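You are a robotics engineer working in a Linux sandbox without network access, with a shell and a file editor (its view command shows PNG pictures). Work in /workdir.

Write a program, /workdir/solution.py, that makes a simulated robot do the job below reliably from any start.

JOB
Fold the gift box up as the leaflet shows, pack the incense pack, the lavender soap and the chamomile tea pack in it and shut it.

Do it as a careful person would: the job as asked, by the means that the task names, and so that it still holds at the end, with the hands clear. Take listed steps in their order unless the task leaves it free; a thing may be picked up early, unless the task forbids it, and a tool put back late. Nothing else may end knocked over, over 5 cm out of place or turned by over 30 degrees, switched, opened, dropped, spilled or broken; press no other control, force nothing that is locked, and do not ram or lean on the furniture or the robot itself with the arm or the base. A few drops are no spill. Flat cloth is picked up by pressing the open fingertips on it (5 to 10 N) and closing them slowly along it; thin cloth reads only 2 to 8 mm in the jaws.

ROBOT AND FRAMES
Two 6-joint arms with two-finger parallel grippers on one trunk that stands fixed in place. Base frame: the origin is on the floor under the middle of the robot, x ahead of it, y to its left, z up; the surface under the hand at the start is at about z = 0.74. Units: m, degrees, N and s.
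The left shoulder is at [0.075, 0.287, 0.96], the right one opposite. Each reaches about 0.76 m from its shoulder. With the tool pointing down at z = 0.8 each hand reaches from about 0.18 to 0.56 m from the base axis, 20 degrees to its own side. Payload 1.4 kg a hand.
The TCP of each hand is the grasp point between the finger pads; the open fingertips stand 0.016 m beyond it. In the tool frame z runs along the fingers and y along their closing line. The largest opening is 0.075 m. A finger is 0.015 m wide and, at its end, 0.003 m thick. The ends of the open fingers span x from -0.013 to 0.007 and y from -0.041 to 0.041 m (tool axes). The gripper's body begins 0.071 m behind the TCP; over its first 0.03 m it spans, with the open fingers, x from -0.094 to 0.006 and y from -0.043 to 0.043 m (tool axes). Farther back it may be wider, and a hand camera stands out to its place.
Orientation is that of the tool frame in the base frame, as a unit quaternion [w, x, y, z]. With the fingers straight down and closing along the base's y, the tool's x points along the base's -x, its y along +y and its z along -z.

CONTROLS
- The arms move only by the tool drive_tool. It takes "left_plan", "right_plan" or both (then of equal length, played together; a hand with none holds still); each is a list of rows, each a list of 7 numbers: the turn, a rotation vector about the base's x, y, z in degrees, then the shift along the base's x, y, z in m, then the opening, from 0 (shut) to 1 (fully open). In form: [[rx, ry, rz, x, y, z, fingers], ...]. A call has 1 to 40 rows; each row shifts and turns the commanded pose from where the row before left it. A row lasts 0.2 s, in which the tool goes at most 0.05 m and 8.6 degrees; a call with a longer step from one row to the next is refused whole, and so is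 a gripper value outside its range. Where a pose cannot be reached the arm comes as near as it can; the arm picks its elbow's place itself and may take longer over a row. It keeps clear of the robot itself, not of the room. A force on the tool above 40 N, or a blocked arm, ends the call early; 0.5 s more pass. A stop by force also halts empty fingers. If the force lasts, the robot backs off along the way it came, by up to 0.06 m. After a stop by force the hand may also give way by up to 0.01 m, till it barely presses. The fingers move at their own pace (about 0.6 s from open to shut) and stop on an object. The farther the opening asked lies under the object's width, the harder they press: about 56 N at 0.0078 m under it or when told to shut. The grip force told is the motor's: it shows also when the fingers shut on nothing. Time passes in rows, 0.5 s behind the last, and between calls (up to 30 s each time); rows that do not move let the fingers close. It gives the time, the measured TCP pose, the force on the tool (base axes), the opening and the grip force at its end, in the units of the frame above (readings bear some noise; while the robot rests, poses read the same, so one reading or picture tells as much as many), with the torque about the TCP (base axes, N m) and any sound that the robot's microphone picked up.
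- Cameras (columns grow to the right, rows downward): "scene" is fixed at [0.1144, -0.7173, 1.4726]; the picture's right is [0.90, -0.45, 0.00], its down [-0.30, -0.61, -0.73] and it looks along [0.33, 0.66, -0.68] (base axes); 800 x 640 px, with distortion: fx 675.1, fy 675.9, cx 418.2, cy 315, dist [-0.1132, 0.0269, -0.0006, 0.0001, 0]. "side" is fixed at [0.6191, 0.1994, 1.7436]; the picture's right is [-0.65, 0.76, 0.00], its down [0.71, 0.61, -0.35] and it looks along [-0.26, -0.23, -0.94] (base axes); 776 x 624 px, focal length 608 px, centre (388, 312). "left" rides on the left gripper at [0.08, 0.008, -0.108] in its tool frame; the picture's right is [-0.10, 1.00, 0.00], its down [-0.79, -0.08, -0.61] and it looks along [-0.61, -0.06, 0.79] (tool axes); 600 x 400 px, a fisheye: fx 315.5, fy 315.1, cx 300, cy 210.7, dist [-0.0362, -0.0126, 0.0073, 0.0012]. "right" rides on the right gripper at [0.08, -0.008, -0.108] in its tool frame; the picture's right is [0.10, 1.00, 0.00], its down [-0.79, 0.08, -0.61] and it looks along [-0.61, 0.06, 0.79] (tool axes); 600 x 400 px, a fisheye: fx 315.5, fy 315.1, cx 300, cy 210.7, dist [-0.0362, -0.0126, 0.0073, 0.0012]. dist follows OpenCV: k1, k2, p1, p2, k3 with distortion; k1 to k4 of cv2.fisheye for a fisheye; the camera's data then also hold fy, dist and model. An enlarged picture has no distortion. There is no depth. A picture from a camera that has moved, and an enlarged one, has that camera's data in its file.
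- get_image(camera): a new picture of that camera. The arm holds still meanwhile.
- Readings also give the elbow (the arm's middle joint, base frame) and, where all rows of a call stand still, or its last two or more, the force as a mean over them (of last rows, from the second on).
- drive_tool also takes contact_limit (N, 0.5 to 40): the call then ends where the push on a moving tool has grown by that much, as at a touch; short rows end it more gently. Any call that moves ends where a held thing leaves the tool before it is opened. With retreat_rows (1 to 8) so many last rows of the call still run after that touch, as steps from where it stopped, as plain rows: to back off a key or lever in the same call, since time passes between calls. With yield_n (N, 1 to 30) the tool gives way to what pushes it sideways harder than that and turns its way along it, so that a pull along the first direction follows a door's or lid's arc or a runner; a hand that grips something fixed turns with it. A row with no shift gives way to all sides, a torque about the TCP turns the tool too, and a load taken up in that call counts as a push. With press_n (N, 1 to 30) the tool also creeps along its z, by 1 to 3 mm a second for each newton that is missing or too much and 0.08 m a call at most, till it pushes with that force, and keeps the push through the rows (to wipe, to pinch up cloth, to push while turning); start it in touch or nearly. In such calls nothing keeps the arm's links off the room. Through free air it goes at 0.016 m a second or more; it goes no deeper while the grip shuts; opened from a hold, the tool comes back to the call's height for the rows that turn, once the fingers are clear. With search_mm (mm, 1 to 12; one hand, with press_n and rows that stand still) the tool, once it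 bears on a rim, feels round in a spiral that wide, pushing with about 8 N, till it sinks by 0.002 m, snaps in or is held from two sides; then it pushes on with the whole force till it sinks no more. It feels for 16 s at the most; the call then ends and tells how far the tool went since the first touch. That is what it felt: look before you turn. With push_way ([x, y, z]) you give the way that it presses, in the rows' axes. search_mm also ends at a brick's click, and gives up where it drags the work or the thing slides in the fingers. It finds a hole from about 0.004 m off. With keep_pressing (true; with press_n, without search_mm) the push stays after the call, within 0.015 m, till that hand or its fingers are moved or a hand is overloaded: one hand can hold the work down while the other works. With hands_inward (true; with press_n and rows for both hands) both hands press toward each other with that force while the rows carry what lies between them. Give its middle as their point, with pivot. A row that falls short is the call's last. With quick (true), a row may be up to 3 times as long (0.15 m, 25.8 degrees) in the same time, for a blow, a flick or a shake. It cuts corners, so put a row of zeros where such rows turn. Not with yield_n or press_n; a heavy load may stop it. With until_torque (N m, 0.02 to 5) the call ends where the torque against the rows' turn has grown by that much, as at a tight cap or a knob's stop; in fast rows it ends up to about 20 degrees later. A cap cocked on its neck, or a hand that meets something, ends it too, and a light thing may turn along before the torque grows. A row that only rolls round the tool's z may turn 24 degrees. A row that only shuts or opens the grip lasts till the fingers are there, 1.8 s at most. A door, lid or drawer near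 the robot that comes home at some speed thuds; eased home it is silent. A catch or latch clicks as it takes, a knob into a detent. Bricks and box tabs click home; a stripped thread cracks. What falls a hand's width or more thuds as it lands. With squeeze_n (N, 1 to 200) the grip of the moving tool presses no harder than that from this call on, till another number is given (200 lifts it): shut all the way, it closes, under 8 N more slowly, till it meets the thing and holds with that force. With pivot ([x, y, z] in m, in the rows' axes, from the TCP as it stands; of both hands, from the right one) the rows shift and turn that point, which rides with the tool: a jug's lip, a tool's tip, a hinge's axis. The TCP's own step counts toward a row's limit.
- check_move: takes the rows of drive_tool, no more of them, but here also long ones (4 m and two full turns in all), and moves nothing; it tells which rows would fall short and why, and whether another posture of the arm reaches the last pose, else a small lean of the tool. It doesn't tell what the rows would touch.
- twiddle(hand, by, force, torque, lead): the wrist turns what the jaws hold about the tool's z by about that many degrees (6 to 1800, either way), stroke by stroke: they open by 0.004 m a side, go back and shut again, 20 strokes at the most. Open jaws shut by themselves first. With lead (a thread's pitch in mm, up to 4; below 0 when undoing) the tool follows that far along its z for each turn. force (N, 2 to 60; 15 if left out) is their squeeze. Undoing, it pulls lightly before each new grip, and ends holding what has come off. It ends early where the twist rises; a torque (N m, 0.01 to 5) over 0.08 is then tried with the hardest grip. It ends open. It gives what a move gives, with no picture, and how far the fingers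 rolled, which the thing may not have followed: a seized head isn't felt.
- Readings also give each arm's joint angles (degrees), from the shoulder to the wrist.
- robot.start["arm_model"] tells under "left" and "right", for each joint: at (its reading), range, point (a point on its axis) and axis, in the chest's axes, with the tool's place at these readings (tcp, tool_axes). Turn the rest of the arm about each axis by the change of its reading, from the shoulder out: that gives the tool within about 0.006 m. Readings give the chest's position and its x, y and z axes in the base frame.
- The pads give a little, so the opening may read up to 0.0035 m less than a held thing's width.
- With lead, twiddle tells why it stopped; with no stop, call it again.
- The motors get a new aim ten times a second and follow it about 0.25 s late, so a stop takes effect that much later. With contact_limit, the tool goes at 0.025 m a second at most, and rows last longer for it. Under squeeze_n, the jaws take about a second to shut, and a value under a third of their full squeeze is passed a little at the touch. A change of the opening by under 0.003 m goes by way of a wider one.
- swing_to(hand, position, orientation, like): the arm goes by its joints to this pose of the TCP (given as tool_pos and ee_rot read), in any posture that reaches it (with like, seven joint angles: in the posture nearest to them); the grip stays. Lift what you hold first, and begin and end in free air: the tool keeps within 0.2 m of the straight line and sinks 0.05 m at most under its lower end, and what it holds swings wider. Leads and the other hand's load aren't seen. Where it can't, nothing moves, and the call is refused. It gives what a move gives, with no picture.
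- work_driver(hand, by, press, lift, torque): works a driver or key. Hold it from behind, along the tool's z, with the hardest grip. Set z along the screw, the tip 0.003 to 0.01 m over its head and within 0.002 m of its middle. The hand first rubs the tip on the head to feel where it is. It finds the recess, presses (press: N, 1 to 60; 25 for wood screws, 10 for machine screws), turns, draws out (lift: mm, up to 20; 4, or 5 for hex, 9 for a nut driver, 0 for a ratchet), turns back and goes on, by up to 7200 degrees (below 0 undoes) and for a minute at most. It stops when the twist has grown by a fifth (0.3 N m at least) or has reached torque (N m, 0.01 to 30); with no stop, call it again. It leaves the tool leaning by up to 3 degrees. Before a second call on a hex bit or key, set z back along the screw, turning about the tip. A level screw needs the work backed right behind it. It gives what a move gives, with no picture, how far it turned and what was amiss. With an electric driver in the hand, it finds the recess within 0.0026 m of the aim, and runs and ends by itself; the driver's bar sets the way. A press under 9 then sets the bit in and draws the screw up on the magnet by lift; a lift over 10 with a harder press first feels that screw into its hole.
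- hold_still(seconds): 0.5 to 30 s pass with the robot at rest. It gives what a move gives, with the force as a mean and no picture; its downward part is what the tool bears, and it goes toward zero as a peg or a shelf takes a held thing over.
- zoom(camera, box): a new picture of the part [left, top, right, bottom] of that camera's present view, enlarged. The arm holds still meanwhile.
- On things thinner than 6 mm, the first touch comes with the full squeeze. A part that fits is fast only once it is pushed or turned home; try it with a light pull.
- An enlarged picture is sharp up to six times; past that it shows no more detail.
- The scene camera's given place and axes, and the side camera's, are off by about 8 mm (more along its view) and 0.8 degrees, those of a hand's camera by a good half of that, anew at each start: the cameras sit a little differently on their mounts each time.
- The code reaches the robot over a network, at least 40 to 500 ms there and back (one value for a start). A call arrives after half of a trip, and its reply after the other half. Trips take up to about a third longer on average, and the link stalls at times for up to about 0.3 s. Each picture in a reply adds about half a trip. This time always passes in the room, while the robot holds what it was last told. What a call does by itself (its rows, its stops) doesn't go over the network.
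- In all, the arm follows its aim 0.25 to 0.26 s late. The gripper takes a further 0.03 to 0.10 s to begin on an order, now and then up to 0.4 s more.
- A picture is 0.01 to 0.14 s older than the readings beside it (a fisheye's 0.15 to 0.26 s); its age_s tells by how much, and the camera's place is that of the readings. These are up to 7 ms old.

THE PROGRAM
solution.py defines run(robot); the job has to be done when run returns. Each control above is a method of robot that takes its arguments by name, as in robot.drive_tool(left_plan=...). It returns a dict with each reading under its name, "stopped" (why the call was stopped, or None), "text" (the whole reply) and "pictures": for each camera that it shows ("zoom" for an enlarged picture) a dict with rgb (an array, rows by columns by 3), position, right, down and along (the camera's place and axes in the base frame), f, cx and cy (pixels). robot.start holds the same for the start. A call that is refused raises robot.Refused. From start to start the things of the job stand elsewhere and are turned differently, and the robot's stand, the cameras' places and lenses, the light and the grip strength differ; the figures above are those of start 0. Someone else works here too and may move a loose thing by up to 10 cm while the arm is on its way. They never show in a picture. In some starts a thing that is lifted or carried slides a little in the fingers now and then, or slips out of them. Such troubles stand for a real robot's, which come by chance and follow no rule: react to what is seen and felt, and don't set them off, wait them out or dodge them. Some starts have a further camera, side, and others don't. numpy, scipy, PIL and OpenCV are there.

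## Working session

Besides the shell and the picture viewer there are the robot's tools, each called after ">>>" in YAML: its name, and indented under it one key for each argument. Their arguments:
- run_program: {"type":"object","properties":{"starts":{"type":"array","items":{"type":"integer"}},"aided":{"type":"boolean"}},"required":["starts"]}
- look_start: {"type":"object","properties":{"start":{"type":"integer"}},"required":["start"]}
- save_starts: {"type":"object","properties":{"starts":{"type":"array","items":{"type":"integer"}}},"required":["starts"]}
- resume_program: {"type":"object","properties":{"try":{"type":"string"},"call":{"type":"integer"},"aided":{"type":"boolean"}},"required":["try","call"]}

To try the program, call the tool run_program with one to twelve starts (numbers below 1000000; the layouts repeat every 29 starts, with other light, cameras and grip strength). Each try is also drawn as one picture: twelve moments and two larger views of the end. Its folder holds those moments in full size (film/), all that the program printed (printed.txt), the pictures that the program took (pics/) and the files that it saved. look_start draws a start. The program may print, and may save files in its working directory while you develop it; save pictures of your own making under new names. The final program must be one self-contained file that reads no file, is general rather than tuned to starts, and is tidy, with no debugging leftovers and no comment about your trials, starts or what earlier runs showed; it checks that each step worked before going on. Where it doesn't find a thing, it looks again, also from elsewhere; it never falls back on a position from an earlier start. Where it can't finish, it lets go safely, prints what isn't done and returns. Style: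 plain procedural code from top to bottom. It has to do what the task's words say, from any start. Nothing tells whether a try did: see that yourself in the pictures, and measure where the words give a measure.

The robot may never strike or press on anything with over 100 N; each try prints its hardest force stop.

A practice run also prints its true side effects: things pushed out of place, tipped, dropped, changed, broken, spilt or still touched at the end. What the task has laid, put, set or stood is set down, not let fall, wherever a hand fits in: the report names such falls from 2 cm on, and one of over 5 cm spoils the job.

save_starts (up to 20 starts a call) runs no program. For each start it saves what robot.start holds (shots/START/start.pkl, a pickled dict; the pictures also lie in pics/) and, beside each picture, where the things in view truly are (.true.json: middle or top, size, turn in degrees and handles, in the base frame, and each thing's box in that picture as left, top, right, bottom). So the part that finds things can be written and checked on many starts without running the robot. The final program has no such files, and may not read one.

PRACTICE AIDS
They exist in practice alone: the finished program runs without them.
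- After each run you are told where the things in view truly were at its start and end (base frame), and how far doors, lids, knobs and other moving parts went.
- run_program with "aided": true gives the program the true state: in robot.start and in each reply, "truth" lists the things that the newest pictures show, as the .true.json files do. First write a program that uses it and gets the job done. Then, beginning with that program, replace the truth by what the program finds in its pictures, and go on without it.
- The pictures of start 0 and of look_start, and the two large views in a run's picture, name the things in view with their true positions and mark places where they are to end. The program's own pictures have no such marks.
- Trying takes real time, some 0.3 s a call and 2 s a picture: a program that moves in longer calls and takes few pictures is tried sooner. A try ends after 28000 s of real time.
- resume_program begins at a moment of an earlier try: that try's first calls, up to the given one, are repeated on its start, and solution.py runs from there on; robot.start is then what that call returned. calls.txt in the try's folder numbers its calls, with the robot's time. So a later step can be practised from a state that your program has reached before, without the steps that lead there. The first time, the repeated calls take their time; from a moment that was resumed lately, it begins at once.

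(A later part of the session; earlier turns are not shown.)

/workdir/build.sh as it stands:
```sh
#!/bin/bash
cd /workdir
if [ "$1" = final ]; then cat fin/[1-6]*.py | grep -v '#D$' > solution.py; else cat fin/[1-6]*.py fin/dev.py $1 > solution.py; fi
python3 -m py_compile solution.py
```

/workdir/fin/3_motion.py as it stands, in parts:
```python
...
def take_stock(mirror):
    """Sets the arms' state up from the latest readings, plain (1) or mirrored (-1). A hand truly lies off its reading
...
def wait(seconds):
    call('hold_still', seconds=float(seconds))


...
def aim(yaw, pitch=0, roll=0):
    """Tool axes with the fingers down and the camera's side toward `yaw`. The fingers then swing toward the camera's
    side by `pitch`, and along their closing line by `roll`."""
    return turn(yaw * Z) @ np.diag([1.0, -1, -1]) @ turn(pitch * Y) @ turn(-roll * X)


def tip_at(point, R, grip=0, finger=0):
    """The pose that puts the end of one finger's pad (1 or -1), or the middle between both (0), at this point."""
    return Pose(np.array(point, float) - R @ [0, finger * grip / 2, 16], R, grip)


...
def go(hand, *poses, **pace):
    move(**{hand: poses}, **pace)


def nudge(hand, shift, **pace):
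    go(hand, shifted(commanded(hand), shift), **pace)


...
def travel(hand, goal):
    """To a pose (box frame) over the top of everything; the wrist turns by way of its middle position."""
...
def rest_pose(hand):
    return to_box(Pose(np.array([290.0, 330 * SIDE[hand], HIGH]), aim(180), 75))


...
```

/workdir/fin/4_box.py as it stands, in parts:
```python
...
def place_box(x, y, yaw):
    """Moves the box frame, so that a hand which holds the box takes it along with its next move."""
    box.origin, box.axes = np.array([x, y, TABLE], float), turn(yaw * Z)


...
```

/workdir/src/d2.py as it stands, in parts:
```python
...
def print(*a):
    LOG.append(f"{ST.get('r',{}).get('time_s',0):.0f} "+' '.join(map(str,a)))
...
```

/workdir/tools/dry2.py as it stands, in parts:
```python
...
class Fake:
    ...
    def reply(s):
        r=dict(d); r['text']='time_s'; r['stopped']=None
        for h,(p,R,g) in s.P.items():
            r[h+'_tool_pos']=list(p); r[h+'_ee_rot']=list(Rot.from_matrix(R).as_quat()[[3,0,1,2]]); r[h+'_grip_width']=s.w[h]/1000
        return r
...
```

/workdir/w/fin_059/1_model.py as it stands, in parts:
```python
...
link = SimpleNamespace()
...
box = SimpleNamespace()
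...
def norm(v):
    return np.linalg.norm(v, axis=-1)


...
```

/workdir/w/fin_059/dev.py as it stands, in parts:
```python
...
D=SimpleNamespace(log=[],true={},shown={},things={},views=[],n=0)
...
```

View /workdir/v/a.jpg

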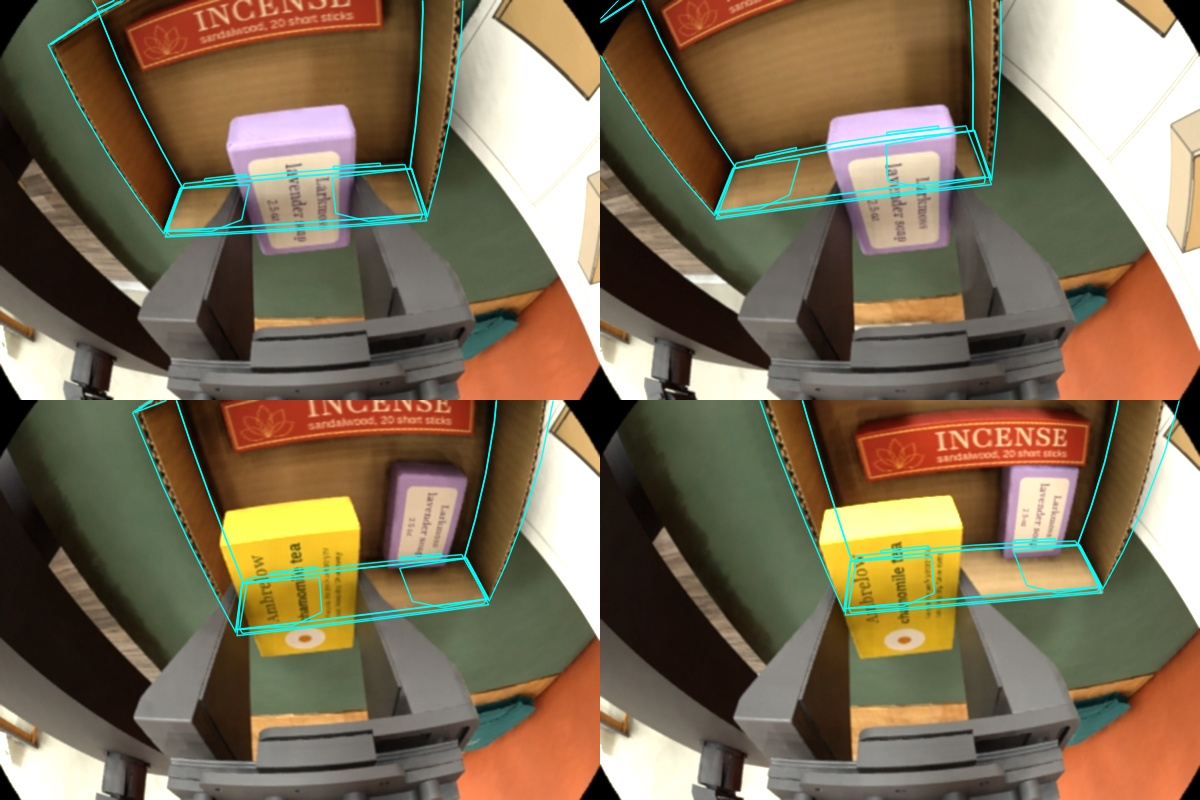

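```bash
cd /workdir && cat > w/x_stale.py <<'E'

def _run(robot):
    link.robot, link.reply, link.clicks, link.attempt = robot, robot.start, 0, 0
    take_stock(1); place_box(370,-32,0); box.angles={}
    def shot(tag):
        r=robot.get_image(camera='left'); c=r['pictures']['left']; g=cv2.cvtColor(c['rgb'],cv2.COLOR_RGB2GRAY).astype(np.float32)
        if shot.last is not None:
            fl=cv2.calcOpticalFlowFarneback(shot.last,g,None,.5,4,25,3,5,1.1,0); print(tag,r['time_s'],np.array(c['position'])*1000,'diff',abs(g-shot.last).mean().round(2),'flow',np.percentile(norm(fl),90).round(1))
        else: print(tag,r['time_s'],np.array(c['position'])*1000)
        shot.last=g
    def P(x,y,h,yaw): return tip_at([x,y,h],aim(yaw,-15),40)
    for far in (120,160):
        shot.last=None
        travel('left',P(120,400,60,190))
        n0=D.n; t0=link.reply['time_s']
        go('left',P(140,370,60,165),P(160,340,60,100),P(155,110,90,95),P(far,25,90,95),P(38,-19,85,90),speed=25,spin=8)
        print('calls',D.n-n0,t0,link.reply['time_s'],link.reply['text'])
        shot('a'); shot('b'); wait(2); shot('c'); nudge('left',-20*Z); nudge('left',20*Z); shot('d')
    print('\n'.join(D.log))
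E
./build.sh w/x_stale.py
```

```text
(no output)
```

>>> run_program:
  starts: [2]
  aided: true

```text
start 2: the program crashed; ended at 13 s after 5 calls; force stops 0; side effects: none; picture: runs/064_start2/film.png
truly, at the start (base frame, m): gift box middle [0.264, -0.024, 0.741], turned 17.0 degrees; incense pack middle [0.617, -0.342, 0.75], turned 22.0 degrees; gift box inside top [0.263, -0.023, 0.743], turned 17.0 degrees; lavender soap middle [0.484, 0.299, 0.75], turned -2.0 degrees; chamomile tea pack middle [0.359, 0.354, 0.75], turned -130.0 degrees; gift box front wall middle [0.295, -0.125, 0.741], turned to -0.0 degrees (shut 90.0, open 0.0); gift box wall top middle [0.304, -0.151, 0.741], turned to -0.0 degrees (shut 90.0, open 0.0); gift box left side middle [0.153, -0.059, 0.741], turned to 0.0 degrees (shut 90.0, open 0.0); gift box left front ear middle [0.186, -0.161, 0.741], turned to -0.0 degrees (shut 90.0, open 0.0); gift box inner wall middle [0.312, -0.177, 0.741], turned to -0.0 degrees (shut 90.0, open 0.0); gift box right side middle [0.374, 0.01, 0.741], turned to 0.0 degrees (shut 90.0, open 0.0); gift box right front ear middle [0.406, -0.092, 0.741], turned to -0.0 degrees (shut 90.0, open 0.0); gift box back wall middle [0.232, 0.077, 0.741], turned to -0.0 degrees (shut 90.0, open 0.0); gift box left back ear middle [0.122, 0.042, 0.741], turned to 0.0 degrees (shut 90.0, open 0.0); gift box right back ear middle [0.343, 0.111, 0.741], turned to 0.0 degrees (shut 90.0, open 0.0); gift box lid middle [0.202, 0.173, 0.741], turned to -0.0 degrees (shut 90.0, open 0.0)
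truly, at the end (base frame, m): gift box middle [0.264, -0.024, 0.741], turned 17.0 degrees; incense pack middle [0.617, -0.342, 0.75], turned 22.0 degrees; gift box inside top [0.263, -0.023, 0.743], turned 17.0 degrees; lavender soap middle [0.484, 0.299, 0.75], turned -2.0 degrees; chamomile tea pack middle [0.359, 0.354, 0.75], turned -130.0 degrees; gift box right front ear middle [0.406, -0.092, 0.741], turned to -0.0 degrees (shut 90.0, open 0.0); gift box right side middle [0.374, 0.01, 0.741], turned to 0.0 degrees (shut 90.0, open 0.0); gift box front wall middle [0.295, -0.125, 0.741], turned to -0.0 degrees (shut 90.0, open 0.0); gift box wall top middle [0.304, -0.151, 0.741], turned to -0.0 degrees (shut 90.0, open 0.0); gift box inner wall middle [0.312, -0.177, 0.741], turned to -0.0 degrees (shut 90.0, open 0.0); gift box right back ear middle [0.343, 0.111, 0.741], turned to 0.0 degrees (shut 90.0, open 0.0); leaflet middle [0.65, 0.004, 0.873], turned -104.0 degrees; gift box back wall middle [0.232, 0.077, 0.741], turned to -0.0 degrees (shut 90.0, open 0.0); gift box left side middle [0.153, -0.059, 0.741], turned to 0.0 degrees (shut 90.0, open 0.0); gift box left front ear middle [0.186, -0.161, 0.741], turned to -0.0 degrees (shut 90.0, open 0.0); gift box right lid wing middle [0.302, 0.207, 0.741], turned to 0.0 degrees (shut 90.0, open 0.0)
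truly, parts that move: gift box front wall turns from 90 (shut) to 0 (open) degrees: -0 at the start, -0 to -0 on the way, -0 at the end; gift box wall top turns from 90 (shut) to 0 (open) degrees: -0 at the start, -0 to -0 on the way, -0 at the end; gift box left side turns from 90 (shut) to 0 (open) degrees: 0 at the start, 0 to 0 on the way, 0 at the end; gift box left front ear turns from 90 (shut) to 0 (open) degrees: -0 at the start, -0 to -0 on the way, -0 at the end; gift box inner wall turns from 90 (shut) to 0 (open) degrees: -0 at the start, -0 to -0 on the way, -0 at the end; gift box right side turns from 90 (shut) to 0 (open) degrees: 0 at the start, 0 to 0 on the way, 0 at the end; gift box right front ear turns from 90 (shut) to 0 (open) degrees: -0 at the start, -0 to -0 on the way, -0 at the end; gift box back wall turns from 90 (shut) to 0 (open) degrees: -0 at the start, -0 to -0 on the way, -0 at the end
Traceback (most recent call last):
  File "solution.py", line 1724, in run
    try: _run(robot)
         ~~~~^^^^^^^
  File "solution.py", line 1742, in _run
    go('left',P(140,370,60,165),P(160,340,60,100),P(155,110,90,95),P(far,25,90,95),P(38,-19,85,90),speed=25,spin=8)
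    ~~^^^^^^^^^^^^^^^^^^^^^^^^^^^^^^^^^^^^^^^^^^^^^^^^^^^^^^^^^^^^^^^^^^^^^^^^^^^^^^^^^^^^^^^^^^^^^^^^^^^^^^^^^^^^^
  File "solution.py", line 661, in go
    move(**{hand: poses}, **pace)
    ~~~~^^^^^^^^^^^^^^^^^^^^^^^^^
  File "solution.py", line 657, in move
    drive(paths)
    ~~~~~^^^^^^^
  File "solution.py", line 646, in drive
    check(breaks < 4, 'the arm cannot follow its path')
    ~~~~~^^^^^^^^^^^^^^^^^^^^^^^^^^^^^^^^^^^^^^^^^^^^^^
  File "solution.py", line 38, in check
    raise Mishap(complaint)
<run_path>.Mishap: the arm cannot follow its path
```

```bash
cd /workdir && cat runs/064_start2/log.txt runs/064_start2/calls.txt
```

```text
4 >> left (row 31: the arm would meet the other arm; short by 0.016 m and 1.0 degrees)
11 >> left (row 1: the arm would meet the other arm; short by 0.019 m and 2.0 degrees)
12 >> left (row 1: the arm would meet the other arm; short by 0.017 m and 1.0 degrees)
13 >> left (row 1: the arm would meet the other arm; short by 0.018 m and 1.0 degrees)
14 END 5 calls {'front': 0, 'top': 0, 'side-': 0, 'ear-': 0, 'inner': 0, 'side+': 0, 'ear+': 0, 'back': 0, 'rear-': 0, 'rear+': 0, 'lid': 0, 'wing+': 0}
1 4.4 s drive_tool
2 11.2 s drive_tool
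3 11.9 s drive_tool
4 12.7 s drive_tool
5 13.5 s drive_tool
```

```bash
cd /workdir && python3 - <<'E'
s=open('w/x_stale.py').read()
s=s.replace("    for far in (120,160):","    travel('right',rest_pose('right'))\n    for far in (120,160):")
s=s.replace("        go('left',P(140","        with suppress(Mishap): go('left',P(140").replace("link.reply['text'])","link.reply['text'][:200])")
open('w/x_stale.py','w').write(s)
E
./build.sh w/x_stale.py
```

```text
(no output)
```

>>> run_program:
  starts: [2]

```text
start 2: the program crashed; ended at 14 s after 4 calls; force stops 0; side effects: none; picture: runs/065_start2/film.png
truly, at the start (base frame, m): gift box middle [0.264, -0.024, 0.741], turned 17.0 degrees; incense pack middle [0.617, -0.342, 0.75], turned 22.0 degrees; gift box inside top [0.263, -0.023, 0.743], turned 17.0 degrees; lavender soap middle [0.484, 0.299, 0.75], turned -2.0 degrees; chamomile tea pack middle [0.359, 0.354, 0.75], turned -130.0 degrees; gift box front wall middle [0.295, -0.125, 0.741], turned to -0.0 degrees (shut 90.0, open 0.0); gift box wall top middle [0.304, -0.151, 0.741], turned to -0.0 degrees (shut 90.0, open 0.0); gift box left side middle [0.153, -0.059, 0.741], turned to 0.0 degrees (shut 90.0, open 0.0); gift box left front ear middle [0.186, -0.161, 0.741], turned to -0.0 degrees (shut 90.0, open 0.0); gift box inner wall middle [0.312, -0.177, 0.741], turned to -0.0 degrees (shut 90.0, open 0.0); gift box right side middle [0.374, 0.01, 0.741], turned to 0.0 degrees (shut 90.0, open 0.0); gift box right front ear middle [0.406, -0.092, 0.741], turned to -0.0 degrees (shut 90.0, open 0.0); gift box back wall middle [0.232, 0.077, 0.741], turned to -0.0 degrees (shut 90.0, open 0.0); gift box left back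 ear middle [0.122, 0.042, 0.741], turned to 0.0 degrees (shut 90.0, open 0.0); gift box right back ear middle [0.343, 0.111, 0.741], turned to 0.0 degrees (shut 90.0, open 0.0); gift box lid middle [0.202, 0.173, 0.741], turned to -0.0 degrees (shut 90.0, open 0.0)
truly, at the end (base frame, m): gift box middle [0.264, -0.024, 0.741], turned 17.0 degrees; incense pack middle [0.617, -0.342, 0.75], turned 22.0 degrees; gift box inside top [0.263, -0.023, 0.743], turned 17.0 degrees; lavender soap middle [0.484, 0.299, 0.75], turned -2.0 degrees; chamomile tea pack middle [0.359, 0.354, 0.75], turned -130.0 degrees; gift box right front ear middle [0.406, -0.092, 0.741], turned to -0.0 degrees (shut 90.0, open 0.0); gift box right side middle [0.374, 0.01, 0.741], turned to 0.0 degrees (shut 90.0, open 0.0); gift box front wall middle [0.295, -0.125, 0.741], turned to -0.0 degrees (shut 90.0, open 0.0); gift box wall top middle [0.304, -0.151, 0.741], turned to -0.0 degrees (shut 90.0, open 0.0); gift box inner wall middle [0.312, -0.177, 0.741], turned to -0.0 degrees (shut 90.0, open 0.0); gift box right back ear middle [0.343, 0.111, 0.741], turned to 0.0 degrees (shut 90.0, open 0.0); gift box back wall middle [0.232, 0.077, 0.741], turned to -0.0 degrees (shut 90.0, open 0.0); leaflet middle [0.65, 0.004, 0.873], turned -104.0 degrees; gift box left front ear middle [0.186, -0.161, 0.741], turned to -0.0 degrees (shut 90.0, open 0.0); gift box left side middle [0.153, -0.059, 0.741], turned to 0.0 degrees (shut 90.0, open 0.0); gift box right lid wing middle [0.302, 0.207, 0.741], turned to 0.0 degrees (shut 90.0, open 0.0)
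truly, parts that move: gift box front wall turns from 90 (shut) to 0 (open) degrees: -0 at the start, -0 to -0 on the way, -0 at the end; gift box wall top turns from 90 (shut) to 0 (open) degrees: -0 at the start, -0 to -0 on the way, -0 at the end; gift box left side turns from 90 (shut) to 0 (open) degrees: 0 at the start, 0 to 0 on the way, 0 at the end; gift box left front ear turns from 90 (shut) to 0 (open) degrees: -0 at the start, -0 to -0 on the way, -0 at the end; gift box inner wall turns from 90 (shut) to 0 (open) degrees: -0 at the start, -0 to -0 on the way, -0 at the end; gift box right side turns from 90 (shut) to 0 (open) degrees: 0 at the start, 0 to 0 on the way, 0 at the end; gift box right front ear turns from 90 (shut) to 0 (open) degrees: -0 at the start, -0 to -0 on the way, -0 at the end; gift box back wall turns from 90 (shut) to 0 (open) degrees: -0 at the start, -0 to -0 on the way, -0 at the end
calls 1 7.2 14.1 time_s: 14.1
left_tool_pos: [0.4012, -0.0419, 0.8303]
left_ee_rot: [0.076, 0.702, 0.701, -0.094]
left_force: [-2.6, 2.8, -2.0]
left_ft_torque: [-0.03, 0.0, -0.01]
left_grip_width: 0.0399
left_gripper_
Traceback (most recent call last):
  File "solution.py", line 1724, in run
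    try: _run(robot)
         ~~~~^^^^^^^
  File "solution.py", line 1745, in _run
    shot('a'); shot('b'); wait(2); shot('c'); nudge('left',-20*Z); nudge('left',20*Z); shot('d')
    ~~~~^^^^^
  File "solution.py", line 1735, in shot
    else: print(tag,r['time_s'],np.array(c['position'])*1000)
                    ~^^^^^^^^^^
KeyError: 'time_s'
```

```bash
cd /workdir && python3 - <<'E'
s=open('w/x_stale.py').read()
s=s.replace("r['time_s']","c['age_s']").replace("(120,160)","(120,165,200)").replace("link.reply['text'][:200]","''")
open('w/x_stale.py','w').write(s)
E
./build.sh w/x_stale.py
```

```text
(no output)
```

>>> run_program:
  starts: [2]
  aided: true

```text
start 2: the program ran to its end; ended at 58 s after 30 calls; force stops 0; side effects: none; picture: runs/066_start2/film.png
truly, at the start (base frame, m): gift box middle [0.264, -0.024, 0.741], turned 17.0 degrees; incense pack middle [0.617, -0.342, 0.75], turned 22.0 degrees; gift box inside top [0.263, -0.023, 0.743], turned 17.0 degrees; lavender soap middle [0.484, 0.299, 0.75], turned -2.0 degrees; chamomile tea pack middle [0.359, 0.354, 0.75], turned -130.0 degrees; gift box front wall middle [0.295, -0.125, 0.741], turned to -0.0 degrees (shut 90.0, open 0.0); gift box wall top middle [0.304, -0.151, 0.741], turned to -0.0 degrees (shut 90.0, open 0.0); gift box left side middle [0.153, -0.059, 0.741], turned to 0.0 degrees (shut 90.0, open 0.0); gift box left front ear middle [0.186, -0.161, 0.741], turned to -0.0 degrees (shut 90.0, open 0.0); gift box inner wall middle [0.312, -0.177, 0.741], turned to -0.0 degrees (shut 90.0, open 0.0); gift box right side middle [0.374, 0.01, 0.741], turned to 0.0 degrees (shut 90.0, open 0.0); gift box right front ear middle [0.406,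 -0.092, 0.741], turned to -0.0 degrees (shut 90.0, open 0.0); gift box back wall middle [0.232, 0.077, 0.741], turned to -0.0 degrees (shut 90.0, open 0.0); gift box left back ear middle [0.122, 0.042, 0.741], turned to 0.0 degrees (shut 90.0, open 0.0); gift box right back ear middle [0.343, 0.111, 0.741], turned to 0.0 degrees (shut 90.0, open 0.0); gift box lid middle [0.202, 0.173, 0.741], turned to -0.0 degrees (shut 90.0, open 0.0)
truly, at the end (base frame, m): gift box middle [0.264, -0.024, 0.741], turned 17.0 degrees; incense pack middle [0.617, -0.342, 0.75], turned 22.0 degrees; gift box inside top [0.263, -0.023, 0.743], turned 17.0 degrees; lavender soap middle [0.484, 0.299, 0.75], turned -2.0 degrees; chamomile tea pack middle [0.359, 0.354, 0.75], turned -130.0 degrees; gift box right front ear middle [0.406, -0.092, 0.741], turned to -0.0 degrees (shut 90.0, open 0.0); gift box right side middle [0.374, 0.01, 0.741], turned to 0.0 degrees (shut 90.0, open 0.0); gift box front wall middle [0.295, -0.125, 0.741], turned to -0.0 degrees (shut 90.0, open 0.0); gift box wall top middle [0.304, -0.151, 0.741], turned to -0.0 degrees (shut 90.0, open 0.0); gift box inner wall middle [0.312, -0.177, 0.741], turned to -0.0 degrees (shut 90.0, open 0.0); gift box right back ear middle [0.343, 0.111, 0.741], turned to 0.0 degrees (shut 90.0, open 0.0); gift box back wall middle [0.232, 0.077, 0.741], turned to -0.0 degrees (shut 90.0, open 0.0); leaflet middle [0.65, 0.004, 0.873], turned -104.0 degrees; gift box left front ear middle [0.186, -0.161, 0.741], turned to -0.0 degrees (shut 90.0, open 0.0); gift box left side middle [0.153, -0.059, 0.741], turned to 0.0 degrees (shut 90.0, open 0.0); gift box right lid wing middle [0.302, 0.207, 0.741], turned to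 0.0 degrees (shut 90.0, open 0.0)
truly, parts that move: gift box front wall turns from 90 (shut) to 0 (open) degrees: -0 at the start, -0 to -0 on the way, -0 at the end; gift box wall top turns from 90 (shut) to 0 (open) degrees: -0 at the start, -0 to -0 on the way, -0 at the end; gift box left side turns from 90 (shut) to 0 (open) degrees: 0 at the start, 0 to 0 on the way, 0 at the end; gift box left front ear turns from 90 (shut) to 0 (open) degrees: -0 at the start, -0 to -0 on the way, -0 at the end; gift box inner wall turns from 90 (shut) to 0 (open) degrees: -0 at the start, -0 to -0 on the way, -0 at the end; gift box right side turns from 90 (shut) to 0 (open) degrees: 0 at the start, 0 to 0 on the way, 0 at the end; gift box right front ear turns from 90 (shut) to 0 (open) degrees: -0 at the start, -0 to -0 on the way, -0 at the end; gift box back wall turns from 90 (shut) to 0 (open) degrees: -0 at the start, -0 to -0 on the way, -0 at the end
calls 1 7.2 14.2 
a 0.237 [413.2  59.1 919.3]
b 0.237 [414.6  58.2 920.8] diff 6.91 flow 2.0
c 0.224 [414.8  58.3 920.9] diff 18.39 flow 23.0
d 0.237 [414.1  59.2 919.7] diff 3.97 flow 2.0
calls 2 26.1 33.6 
a 0.221 [416.3  58.3 932.3]
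b 0.235 [415.8  58.6 931.7] diff 6.47 flow 1.0
c 0.242 [416.9  57.3 933.6] diff 15.99 flow 25.7
d 0.215 [417.1  58.  924. ] diff 16.71 flow 20.0
calls 2 45.7 53.2 
a 0.235 [417.8  58.2 932. ]
b 0.225 [415.9  60.  931.2] diff 6.36 flow 3.2
c 0.216 [417.9  57.7 935.2] diff 15.85 flow 19.3
d 0.215 [418.   56.8 929.9] diff 17.5 flow 10.2
26 >> left (row 25: the arm can't take that pose from this posture; short by 0.011 m and 0.0 degrees)
46 >> left (row 25: the arm can't take that pose from this posture; short by 0.025 m and 0.0 degrees)
```

```bash
cd /workdir && cat > w/x_stale.py <<'E'

def _run(robot):
    link.robot, link.reply, link.clicks, link.attempt = robot, robot.start, 0, 0
    take_stock(1); place_box(370,-32,0); box.angles={}
    def series(tag):
        S=[]
        for k in range(4):
            if k: wait(0.5 if k<3 else 3)
            c=robot.get_image(camera='left')['pictures']['left']; S.append((link.reply['time_s'],np.array(c['position'])*1000,cv2.cvtColor(c['rgb'],cv2.COLOR_RGB2GRAY)))
        out=[]
        for t,p,g in S[:3]:
            pts=cv2.goodFeaturesToTrack(S[-1][2][:200],60,.02,8); q,ok,_=cv2.calcOpticalFlowPyrLK(S[-1][2],g,pts,None,winSize=(31,31),maxLevel=4)
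            out.append(f'{t-S[0][0]:.1f}s read {p-S[-1][1]} px {np.median((q-pts)[ok[:,0]>0,0],0)}')
        print(tag,*out,sep=' | ')
    def P(x,y,h,yaw): return tip_at([x,y,h],aim(yaw,-15),40)
    travel('right',rest_pose('right'))
    travel('left',P(120,400,60,190)); series('travel')
    go('left',P(140,370,60,165),P(160,340,60,100),P(155,110,90,95),P(120,25,90,95),P(38,-19,85,90),speed=25,spin=8); series('carry')
    go('left',P(120,25,90,95),P(38,-19,85,90),speed=25,spin=8); series('back')
    go('left',P(38,-19,65,90)); series('down20')
    go('left',P(42,-15,65,90)); series('small')
    go('left',P(-40,100,65,130)); series('big')
    go('left',P(38,-19,65,90),linger=3); series('big linger3')
    travel('left',P(-40,100,65,130)); series('travel')
E
./build.sh w/x_stale.py
```

```text
(no output)
```

>>> run_program:
  starts: [2]
  aided: true

```text
start 2: the program ran to its end; ended at 76 s after 65 calls; force stops 0; side effects: none; picture: runs/067_start2/film.png
truly, at the start (base frame, m): gift box middle [0.264, -0.024, 0.741], turned 17.0 degrees; incense pack middle [0.617, -0.342, 0.75], turned 22.0 degrees; gift box inside top [0.263, -0.023, 0.743], turned 17.0 degrees; lavender soap middle [0.484, 0.299, 0.75], turned -2.0 degrees; chamomile tea pack middle [0.359, 0.354, 0.75], turned -130.0 degrees; gift box front wall middle [0.295, -0.125, 0.741], turned to -0.0 degrees (shut 90.0, open 0.0); gift box wall top middle [0.304, -0.151, 0.741], turned to -0.0 degrees (shut 90.0, open 0.0); gift box left side middle [0.153, -0.059, 0.741], turned to 0.0 degrees (shut 90.0, open 0.0); gift box left front ear middle [0.186, -0.161, 0.741], turned to -0.0 degrees (shut 90.0, open 0.0); gift box inner wall middle [0.312, -0.177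, 0.741], turned to -0.0 degrees (shut 90.0, open 0.0); gift box right side middle [0.374, 0.01, 0.741], turned to 0.0 degrees (shut 90.0, open 0.0); gift box right front ear middle [0.406, -0.092, 0.741], turned to -0.0 degrees (shut 90.0, open 0.0); gift box back wall middle [0.232, 0.077, 0.741], turned to -0.0 degrees (shut 90.0, open 0.0); gift box left back ear middle [0.122, 0.042, 0.741], turned to 0.0 degrees (shut 90.0, open 0.0); gift box right back ear middle [0.343, 0.111, 0.741], turned to 0.0 degrees (shut 90.0, open 0.0); gift box lid middle [0.202, 0.173, 0.741], turned to -0.0 degrees (shut 90.0, open 0.0)
truly, at the end (base frame, m): gift box middle [0.264, -0.024, 0.741], turned 17.0 degrees; incense pack middle [0.617, -0.342, 0.75], turned 22.0 degrees; gift box inside top [0.263, -0.023, 0.743], turned 17.0 degrees; lavender soap middle [0.484, 0.299, 0.75], turned -2.0 degrees; chamomile tea pack middle [0.359, 0.354, 0.75], turned -130.0 degrees; gift box right back ear middle [0.343, 0.111, 0.741], turned to 0.0 degrees (shut 90.0, open 0.0); gift box right side middle [0.374, 0.01, 0.741], turned to 0.0 degrees (shut 90.0, open 0.0); gift box back wall middle [0.232, 0.077, 0.741], turned to -0.0 degrees (shut 90.0, open 0.0); gift box right lid wing middle [0.302, 0.207, 0.741], turned to 0.0 degrees (shut 90.0, open 0.0); gift box lid middle [0.202, 0.173, 0.741], turned to -0.0 degrees (shut 90.0, open 0.0); gift box right front ear middle [0.406, -0.092, 0.741], turned to -0.0 degrees (shut 90.0, open 0.0); gift box front wall middle [0.295, -0.125, 0.741], turned to -0.0 degrees (shut 90.0, open 0.0); gift box left back ear middle [0.122, 0.042, 0.741], turned to 0.0 degrees (shut 90.0, open 0.0); gift box left side middle [0.153, -0.059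, 0.741], turned to 0.0 degrees (shut 90.0, open 0.0); gift box wall top middle [0.304, -0.151, 0.741], turned to -0.0 degrees (shut 90.0, open 0.0); gift box left lid wing middle [0.101, 0.144, 0.741], turned to 0.0 degrees (shut 90.0, open 0.0)
truly, parts that move: gift box front wall turns from 90 (shut) to 0 (open) degrees: -0 at the start, -0 to -0 on the way, -0 at the end; gift box wall top turns from 90 (shut) to 0 (open) degrees: -0 at the start, -0 to -0 on the way, -0 at the end; gift box left side turns from 90 (shut) to 0 (open) degrees: 0 at the start, 0 to 0 on the way, 0 at the end; gift box left front ear turns from 90 (shut) to 0 (open) degrees: -0 at the start, -0 to -0 on the way, -0 at the end; gift box inner wall turns from 90 (shut) to 0 (open) degrees: -0 at the start, -0 to -0 on the way, -0 at the end; gift box right side turns from 90 (shut) to 0 (open) degrees: 0 at the start, 0 to 0 on the way, 0 at the end; gift box right front ear turns from 90 (shut) to 0 (open) degrees: -0 at the start, -0 to -0 on the way, -0 at the end; gift box back wall turns from 90 (shut) to 0 (open) degrees: -0 at the start, -0 to -0 on the way, -0 at the end
travel | 0.0s read [0.1 0.  0.1] px [-0.1 -0.5] | 1.2s read [0.1 0.  0.1] px [-0.  -0.4] | 2.3s read [0.1 0.  0.1] px [-0.  -0.3]
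carry | 0.0s read [-2.7  2.8 -3.4] px [ 9.9 16.7] | 1.2s read [-0.1  0.1 -0.2] px [0.2 0.4] | 2.3s read [-0.1  0.  -0.1] px [0.2 0.2]
back | 0.0s read [-0.1  0.1 -0.3] px [0.3 0.4] | 1.2s read [-0.1  0.  -0.3] px [0.3 0.4] | 2.3s read [-0.1  0.  -0.2] px [0.2 0.3]
down20 | 0.0s read [ 0.1 -0.1  0.2] px [-0.2 -0.3] | 1.2s read [0.1 0.  0.2] px [-0.2 -0.2] | 2.3s read [0.1 0.  0.2] px [-0.1 -0.2]
small | 0.0s read [-0.2 -0.1 -0.2] px [-0.2 -0.8] | 1.2s read [-0.1  0.   0.1] px [ 0.1 -0.1] | 2.3s read [-0.1  0.   0. ] px [ 0.1 -0.1]
big | 0.0s read [ 0.  -0.1  0.1] px [ 0.9 -0. ] | 1.2s read [ 0.1 -0.1  0. ] px [0.1 0. ] | 2.3s read [ 0.1 -0.1  0. ] px [ 0. -0.]
big linger3 | 0.0s read [0.  0.1 0. ] px [-0.1  0.2] | 1.2s read [0.  0.1 0. ] px [-0.1  0.1] | 2.3s read [0.  0.1 0. ] px [-0.1  0.1]
travel | 0.0s read [ 0.1 -0.1  0.1] px [ 0.  -0.1] | 1.1s read [ 0.1 -0.1  0.1] px [ 0.  -0.1] | 2.3s read [ 0.  -0.1  0.1] px [ 0. -0.]
```

```bash
cd /workdir && c(){ grep -n -B$3 -A$4 -m1 "!! $2" runs/063_start$1/log.txt | cut -d- -f2- | cut -c1-150; echo ------; }; c 2 "the fingers missed the panel" 5 0; c 6 "this hand" 4 8; c 6 "the fingers missed the front" 8 12; c 10 "the tabs" 16 14; c 3 "the arm cannot" 9 0; c 9 "the front wall did" 8 12; c 9 "it does not lie" 12 10
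```

```text
348 jaws r w1.9 tip -96,108,31 e 2,-1,2 F -1,1,0 | side-89 lid-0
363 dwell r w1.9 tip -75,53,28 e 1,1,-1 F 0,1,0 | back-1 rear-148
367 jaws r w23.8 tip -59,81,31 e 2,0,2 F -1,-1,1 | side-87 rear-86
380 look#44 l n93 b0.00 d -2,11,-2 t 0,-3,-2 side+84(85) side-84(87) rear+-7(-1) est 380,-101,10 true 379,-118,11
384 jaws l w0.0 tip 102,121,31 e 4,0,0 F 2,-4,0 | side+91 rear+6
99:384 !! the fingers missed the panel rear+
------
56 item#17 survey chamomi q0.83 at 466,377,750,-75 inbox 322,344,10 err 0,3,0,-1
56 == clear the incense pack out of the way 0
56 == clear the lavender soap out of the way 0
62 item#18 near lavende q0.93 at 223,350,748,107 inbox 88,415,8 err -6,3,-2,0
23:62 !! this hand does not reach it
62 == clear the lavender soap out of the way 1
79 find_box [5820, 5826] est 303,-65,23 true 309,-69,22
79 item#22 survey incense q0.69 at 640,-321,750,-10 inbox 211,-366,10 err 2,1,0,2
79 item#22 survey lavende q0.75 at 227,354,750,106 inbox 93,416,10 err -2,7,0,-1
79 item#22 survey chamomi q0.83 at 466,378,750,105 inbox 322,345,10 err 0,4,0,-1
85 look#23 r n150 b0.00 d -4,0,1 t 1,0,0 est 303,-65,23 true 309,-69,22
94 item#24 near lavende q0.93 at 224,351,747,107 inbox 89,413,7 err -5,4,-3,0
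96 item#25 near lavende q0.88 at 226,349,748,107 inbox 90,410,8 err -3,2,-2,0
------
788 look#74 l n72 b0.02 d 0,1,0 t 0,0,0 est 343,-45,-9 true 346,-40,-8
788 item#75 near chamomi q0.40 at 305,-62,752,79 inbox -35,-23,12 err -3,-6,-1,-2
794 == shut the lid 0
798 look#76 r n111 b0.01 d 3,-10,0 t 1,0,-2 est 343,-45,-9 true 346,-40,-8
804 look#77 r n115 b0.01 d 0,-1,-1 t 1,0,0 est 340,-32,-7 true 346,-40,-8
809 STOP stopped in row 1 (right hand): the arm was blocked; the commanded pose is n
809 >> the right forearm leant on something, up to 16 N
813 jaws r w0.0 tip 52,-71,24 e 2,7,6 F 1,2,3 | top86 inner94
177:813 !! the fingers missed the front wall
813 == shut the lid 1
829 find_box [1556, 1446, 1613, 1560, 1713, 1425, 2033, 2413, 2420, 2421] est 340,-40,-10 true 344,-41,-9
845 look#82 l n271 b0.00 d -4,6,-1 t -1,0,0 back24(25) lid14(14) est 340,-40,-10 true 344,-41,-9
853 look#83 r n124 b0.01 d 2,-8,0 t -1,-2,-1 est 343,-46,-10 true 344,-41,-9
859 look#84 r n131 b0.00 d -1,1,0 t -1,-2,0 est 340,-37,-8 true 344,-41,-9
866 jaws r w8.8 tip 52,-82,19 e 2,-3,1 F -1,-1,0 | inner95 back25
869 jaws r w13.5 tip 51,-83,20 e 1,-5,2 F -2,-1,2 | 
871 jaws r w29.7 tip 52,-83,20 e 2,-5,2 F 2,0,2 | 
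877 look#85 r n154 b0.01 d 0,8,1 t -1,-1,0 est 372,-30,0 true 374,-39,-1
884 jaws r w9.0 tip 3,-81,13 e 3,-3,-3 F 0,0,0 | 
886 jaws r w13.9 tip 2,-83,14 e 2,-4,-2 F 0,-2,0 | 
888 jaws r w29.8 tip 2,-83,14 e 2,-4,-2 F 0,0,0 | 
------
494 jaws r w2.0 tip 94,-40,25 e 2,2,1 F 0,1,1 | 
510 jaws r w39.9 tip 94,-42,26 e 2,0,2 F -1,0,0 | front26
515 look#55 r n193 b0.00 d -6,6,2 t 1,2,-1 front25(26) top0(1) est 381,-97,14 true 386,-101,15
523 look#56 r n170 b0.00 d -5,13,1 t 0,0,0 est 386,-101,15 true 395,-111,15
539 low r w28.4 tip 7,-70,4 e 7,6,10 F 0,1,4 | side-90 front90 top98 inner58 ear+90 ear-91
547 jaws r w8.4 tip 7,-75,6 e 7,3,3 F -2,1,3 | top66 inner114 ear-90
548 jaws r w12.8 tip 6,-75,6 e 5,3,3 F -1,0,2 | top70 inner105
556 jaws r w8.6 tip -1,-77,12 e -1,1,-3 F -1,-1,-2 | inner110
557 jaws r w8.6 tip -1,-77,12 e -1,1,-3 F -1,0,-1 | 
560 stroke r w8.6 tip 1,-77,6 e 1,1,21 F -4,-1,11 | 
561 jaws r w8.6 tip 1,-77,6 e 1,1,21 F -4,-1,13 | 
563 jaws r w12.9 tip 2,-77,5 e 2,1,20 F -3,0,13 | inner108
568 look#57 r n63 b0.03 d 7,-4,-3 t -2,-1,-1 est 386,-101,15 true 389,-110,15
572 seat r w0.2 tip 1,-76,52 e 2,1,14 F -2,0,6 | 
574 look#58 r n63 b0.03 d 0,-2,0 t 0,0,0 est 387,-110,15 true 389,-110,15
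579 seat r w0.0 tip 1,-76,51 e 2,0,24 F -2,-1,13 | 
143:580 !! the tabs did not click home
580 == fold and lock the front wall 1
599 find_box [4755, 4754] est 386,-109,15 true 389,-110,15
605 look#63 r n198 b0.00 d -2,7,1 t 0,0,0 est 386,-109,15 true 389,-110,15
613 look#64 r n205 b0.00 d 0,-4,1 t 1,1,1 front91(90) top82(70) est 389,-114,16 true 389,-110,15
622 jaws r w8.7 tip 4,-78,17 e 4,0,2 F 0,0,1 | side-89 top74
623 jaws r w9.1 tip 4,-78,17 e 4,0,2 F 2,-1,1 | inner106
623 >> heard: click, click
626 stroke r w9.2 tip 4,-78,11 e 4,0,26 F -2,-1,14 | top81 inner99
628 jaws r w9.4 tip 7,-77,4 e 7,1,19 F -2,1,10 | 
629 jaws r w13.1 tip 7,-79,4 e 7,-1,19 F -3,-1,9 | inner98
632 == raise the back wall 0
636 look#65 r n186 b0.00 d -1,2,0 t 0,0,-1 est 390,-111,15 true 390,-110,16
642 jaws r w9.0 tip 3,-78,17 e 3,0,1 F 1,0,-1 | 
662 look#66 l n186 b0.00 d 11,5,-1 t -1,1,0 back16(16) lid-0(5) est 388,-118,7 true 386,-117,8
------
393 look#49 r n77 b0.01 d -2,4,1 t 0,0,0 side+86(90) side-84(87) ear--11(-11) est 377,-106,11 true 381,-103,11
397 jaws r w2.0 tip -96,-106,30 e 3,3,1 F 0,0,0 | ear-6 side-89
411 dwell r w2.0 tip -76,-51,30 e 1,1,1 F 0,0,0 | ear-140
415 jaws r w24.1 tip -61,-79,30 e 1,2,1 F 1,0,0 | ear-78
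421 look#50 r n60 b0.01 d 30,-3,-2 t -1,-1,-7 side+86(90) side-83(88) rear--15(-12) est 377,-106,11 true 368,-95,20
421 >> right(row 4: the arm would meet the robot's body; short by 0.013 m and 0.0 degrees)
423 >> right(row 1: the arm would meet the robot's body; short by 0.027 m and 1.0 degrees)
424 >> right(row 1: the arm would meet the robot's body; short by 0.027 m and 1.0 degrees)
424 >> right(row 1: the arm would meet the robot's body; short by 0.025 m and 1.0 degrees)
111:425 !! the arm cannot follow its path
------
434 dwell l w2.2 tip 68,42,32 e -3,1,1 F 0,0,0 | rear+148 front-2 side+90
438 jaws l w24.0 tip 44,83,32 e -6,1,1 F 1,-1,0 | rear+83 side+88
445 == fold and lock the front wall 0
448 look#47 r n236 b0.00 d -12,-10,6 t -3,-2,-3 front-1(-1) top0(-0) est 375,-105,11 true 382,-99,16
453 look#48 r n56 b0.00 d 0,6,-3 t 3,0,-1 side+85(88) side-86(89) est 383,-100,15 true 382,-99,16
457 jaws r w1.8 tip 92,-43,26 e 0,-1,2 F -2,0,0 | side+90
472 jaws r w39.7 tip 97,-42,36 e 4,-1,12 F -1,-1,2 | front6 side+88
478 look#49 r n226 b0.00 d -7,-8,4 t -3,1,1 front7(6) top-0(1) est 384,-107,16 true 390,-96,16
113:478 !! the front wall did not rise
478 == fold and lock the front wall 1
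494 find_box [6077, 6079] est 386,-92,16 true 390,-96,16
498 look#54 r n244 b0.00 d 0,13,3 t 1,0,1 est 386,-92,16 true 390,-96,16
506 look#55 r n214 b0.00 d -1,-3,0 t 0,0,0 est 391,-105,15 true 390,-96,16
512 look#56 l n127 b0.00 d 0,-2,3 t -1,0,0 est 390,-101,15 true 390,-96,16
512 drag [-9.6 -1.3] -4 [('l', '-93,303,0', 47, '-3,0,-9')]
517   s0 l w0.0 tip -96,305,1 e -3,2,4 F -1,1,7 | 
519   s1 l w0.0 tip -90,308,1 e -21,1,4 F -4,-1,4 | 
520   s2 -67,307,0 l w0.0 tip -74,312,1 e -23,6,4 F -3,0,4 | 
523 look#57 r n202 b0.00 d -17,2,0 t 0,0,-3 est 381,-105,11 true 392,-96,14
528 look#58 r n218 b0.00 d -1,-5,4 t -1,0,1 front5(6) top2(1) est 391,-102,14 true 392,-96,14
534 look#59 r n58 b0.01 d 0,4,-3 t 3,-1,-1 side+85(88) side-86(89) est 393,-97,13 true 392,-96,14
------
858 == pack the chamomile tea pack 0
864 item#81 near chamomi q0.71 at 589,290,748,97 inbox 220,316,8 err -8,11,-2,-2
866 item#82 near chamomi q0.77 at 593,283,746,97 inbox 223,309,6 err -4,4,-4,-2
868 item#83 near chamomi q0.80 at 593,281,749,98 inbox 224,307,9 err -4,2,-1,-1
873 grasp l w74.6 tip 224,307,7 e -2,3,1 F -1,-1,0 | 
876 jaws l w49.0 tip 223,307,4 e -2,3,-2 F 3,1,0 | 
884 look#84 l n76 b0.06 d -1,-2,1 t -1,-2,0 est 368,-25,0 true 372,-23,0
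887 look#85 l n77 b0.28 d -4,4,-1 t 0,-1,-1 est 369,-23,-1 true 372,-23,0
893 jaws l w58.8 tip -33,-24,9 e 0,-1,2 F 1,1,1 | 
896 jaws l w74.6 tip -38,-19,72 e -5,4,-5 F 1,-1,-1 | 
896 look#86 l n97 b0.13 d 3,-2,1 t 0,1,1 est 373,-26,0 true 372,-23,0
896 item#87 near chamomi q0.31 at 342,-54,752,92 inbox -30,-28,12 err 0,-7,-1,-1
197:903 !! it does not lie well in the box
903 == pack the chamomile tea pack 1
915 find_box [2231, 2269] est 369,-14,1 true 372,-23,0
915 item#91 survey incense q0.42 at 373,36,750,-1 inbox 5,50,10 err 0,9,-3,-1
915 item#91 survey lavende q0.41 at 411,-37,750,89 inbox 43,-24,10 err 0,7,-3,-1
915 item#91 survey chamomi q0.44 at 336,-32,750,93 inbox -33,-18,10 err -6,15,-3,0
924 look#92 r n146 b0.02 d -6,23,1 t 1,1,0 est 369,-14,1 true 372,-23,0
933 look#93 l n103 b0.02 d 9,-13,-1 t -1,1,0 est 375,-37,1 true 372,-23,0
933 item#94 near chamomi q0.58 at 336,-49,752,92 inbox -31,-26,12 err -6,-2,-1,-1
940 == shut the lid 0
943 look#95 r n148 b0.02 d -10,15,1 t 1,1,0 est 367,-24,0 true 372,-23,0
------
```

```bash
cd /workdir && grep -n "back-[0-9][0-9]" runs/063_start9/log.txt | cut -c1-150; sed -n '/fold and lock the front wall 1/,/raise the back wall/p' runs/063_start9/log.txt | tail -n +13 | cut -c1-130; sed -n '/pack the lavender soap 0/,/shut the lid 0/p' runs/063_start6/log.txt | cut -c1-130;  tools/V 063_start9 84 85 86 47 48 49
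```

```text
127:554 jaws r w40.3 tip 93,-43,25 e 1,-1,1 F -2,0,0 | lid3 back-10 front23 side+88
538 jaws r w2.1 tip 93,-44,26 e 0,-2,2 F -2,-1,0 | side+90
554 jaws r w40.3 tip 93,-43,25 e 1,-1,1 F -2,0,0 | lid3 back-10 front23 side+88
559 look#60 r n142 b0.00 d 0,-9,1 t -3,1,2 front18(23) top1(1) est 394,-103,14 true 395,-95,14
569 look#61 r n150 b0.00 d -6,11,-2 t 1,0,-1 est 398,-96,12 true 404,-107,14
586 low r w30.2 tip 6,-76,1 e 6,0,7 F -3,0,4 | lid0 back-0 ear-90 front90 side+90 top97 inner56 ear+90
594 jaws r w8.6 tip 3,-78,3 e 3,0,0 F 0,0,0 | lid2 top72 inner108
595 jaws r w13.3 tip 3,-78,3 e 3,0,0 F 1,0,1 | top78 inner101
598 jaws r w8.4 tip -1,-79,12 e -1,-1,-3 F 1,1,0 | 
599 jaws r w9.0 tip -2,-79,12 e -1,-1,-3 F -1,0,0 | 
599 >> heard: click, click
602 stroke r w9.1 tip -1,-79,10 e -1,-1,26 F -5,0,15 | top80
604 jaws r w9.2 tip 4,-78,3 e 4,1,19 F -4,-1,11 | inner99
605 jaws r w13.4 tip 6,-80,2 e 5,-1,18 F -1,-2,10 | 
609 == raise the back wall 0
715 == pack the lavender soap 0
719 item#64 near lavende q0.93 at 342,436,750,25 inbox -16,464,10 err 0,6,0,-1
720 item#65 near lavende q0.94 at 342,434,750,25 inbox -16,462,10 err 0,4,0,-1
724 grasp l w75.2 tip -15,463,5 e -1,0,2 F 0,1,1 | 
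727 jaws l w45.9 tip -17,462,3 e -2,0,1 F 0,1,0 | 
735 look#66 l n85 b0.01 d 9,18,-2 t 0,0,5 est 369,-27,1 true 361,-38,-2
737 look#67 l n80 b0.01 d 1,1,0 t 0,0,0 est 361,-42,-3 true 361,-38,-2
743 jaws l w56.0 tip 38,-19,8 e -3,0,1 F 0,0,0 | 
746 jaws l w74.9 tip 37,-17,74 e -4,2,-3 F 1,-2,0 | 
746 look#68 l n100 b0.01 d -1,0,1 t 0,-1,0 est 360,-43,-3 true 361,-38,-2
746 item#69 near lavende q0.65 at 397,-69,748,86 inbox 38,-24,8 err -2,-10,-5,-1
753 == pack the chamomile tea pack 0
758 item#70 near chamomi q0.81 at 466,377,750,105 inbox 83,426,10 err 0,3,0,-1
760 item#71 near chamomi q0.83 at 466,376,750,-74 inbox 83,424,10 err 0,2,0,0
765 grasp l w74.9 tip 84,425,6 e 0,0,3 F 0,0,1 | 
768 jaws l w48.8 tip 83,425,5 e -1,1,2 F 2,1,1 | 
777 look#72 l n52 b0.01 d 18,1,-2 t 0,0,5 est 360,-43,-3 true 346,-40,-8
780 look#73 l n50 b0.02 d 0,0,0 t 0,-1,1 est 343,-45,-9 true 346,-40,-8
785 jaws l w58.6 tip -35,-20,10 e -1,0,1 F 0,0,0 | 
788 jaws l w75.0 tip -36,-19,77 e -2,1,-2 F 0,0,-1 | 
788 look#74 l n72 b0.02 d 0,1,0 t 0,0,0 est 343,-45,-9 true 346,-40,-8
788 item#75 near chamomi q0.40 at 305,-62,752,79 inbox -35,-23,12 err -3,-6,-1,-2
794 == shut the lid 0
```

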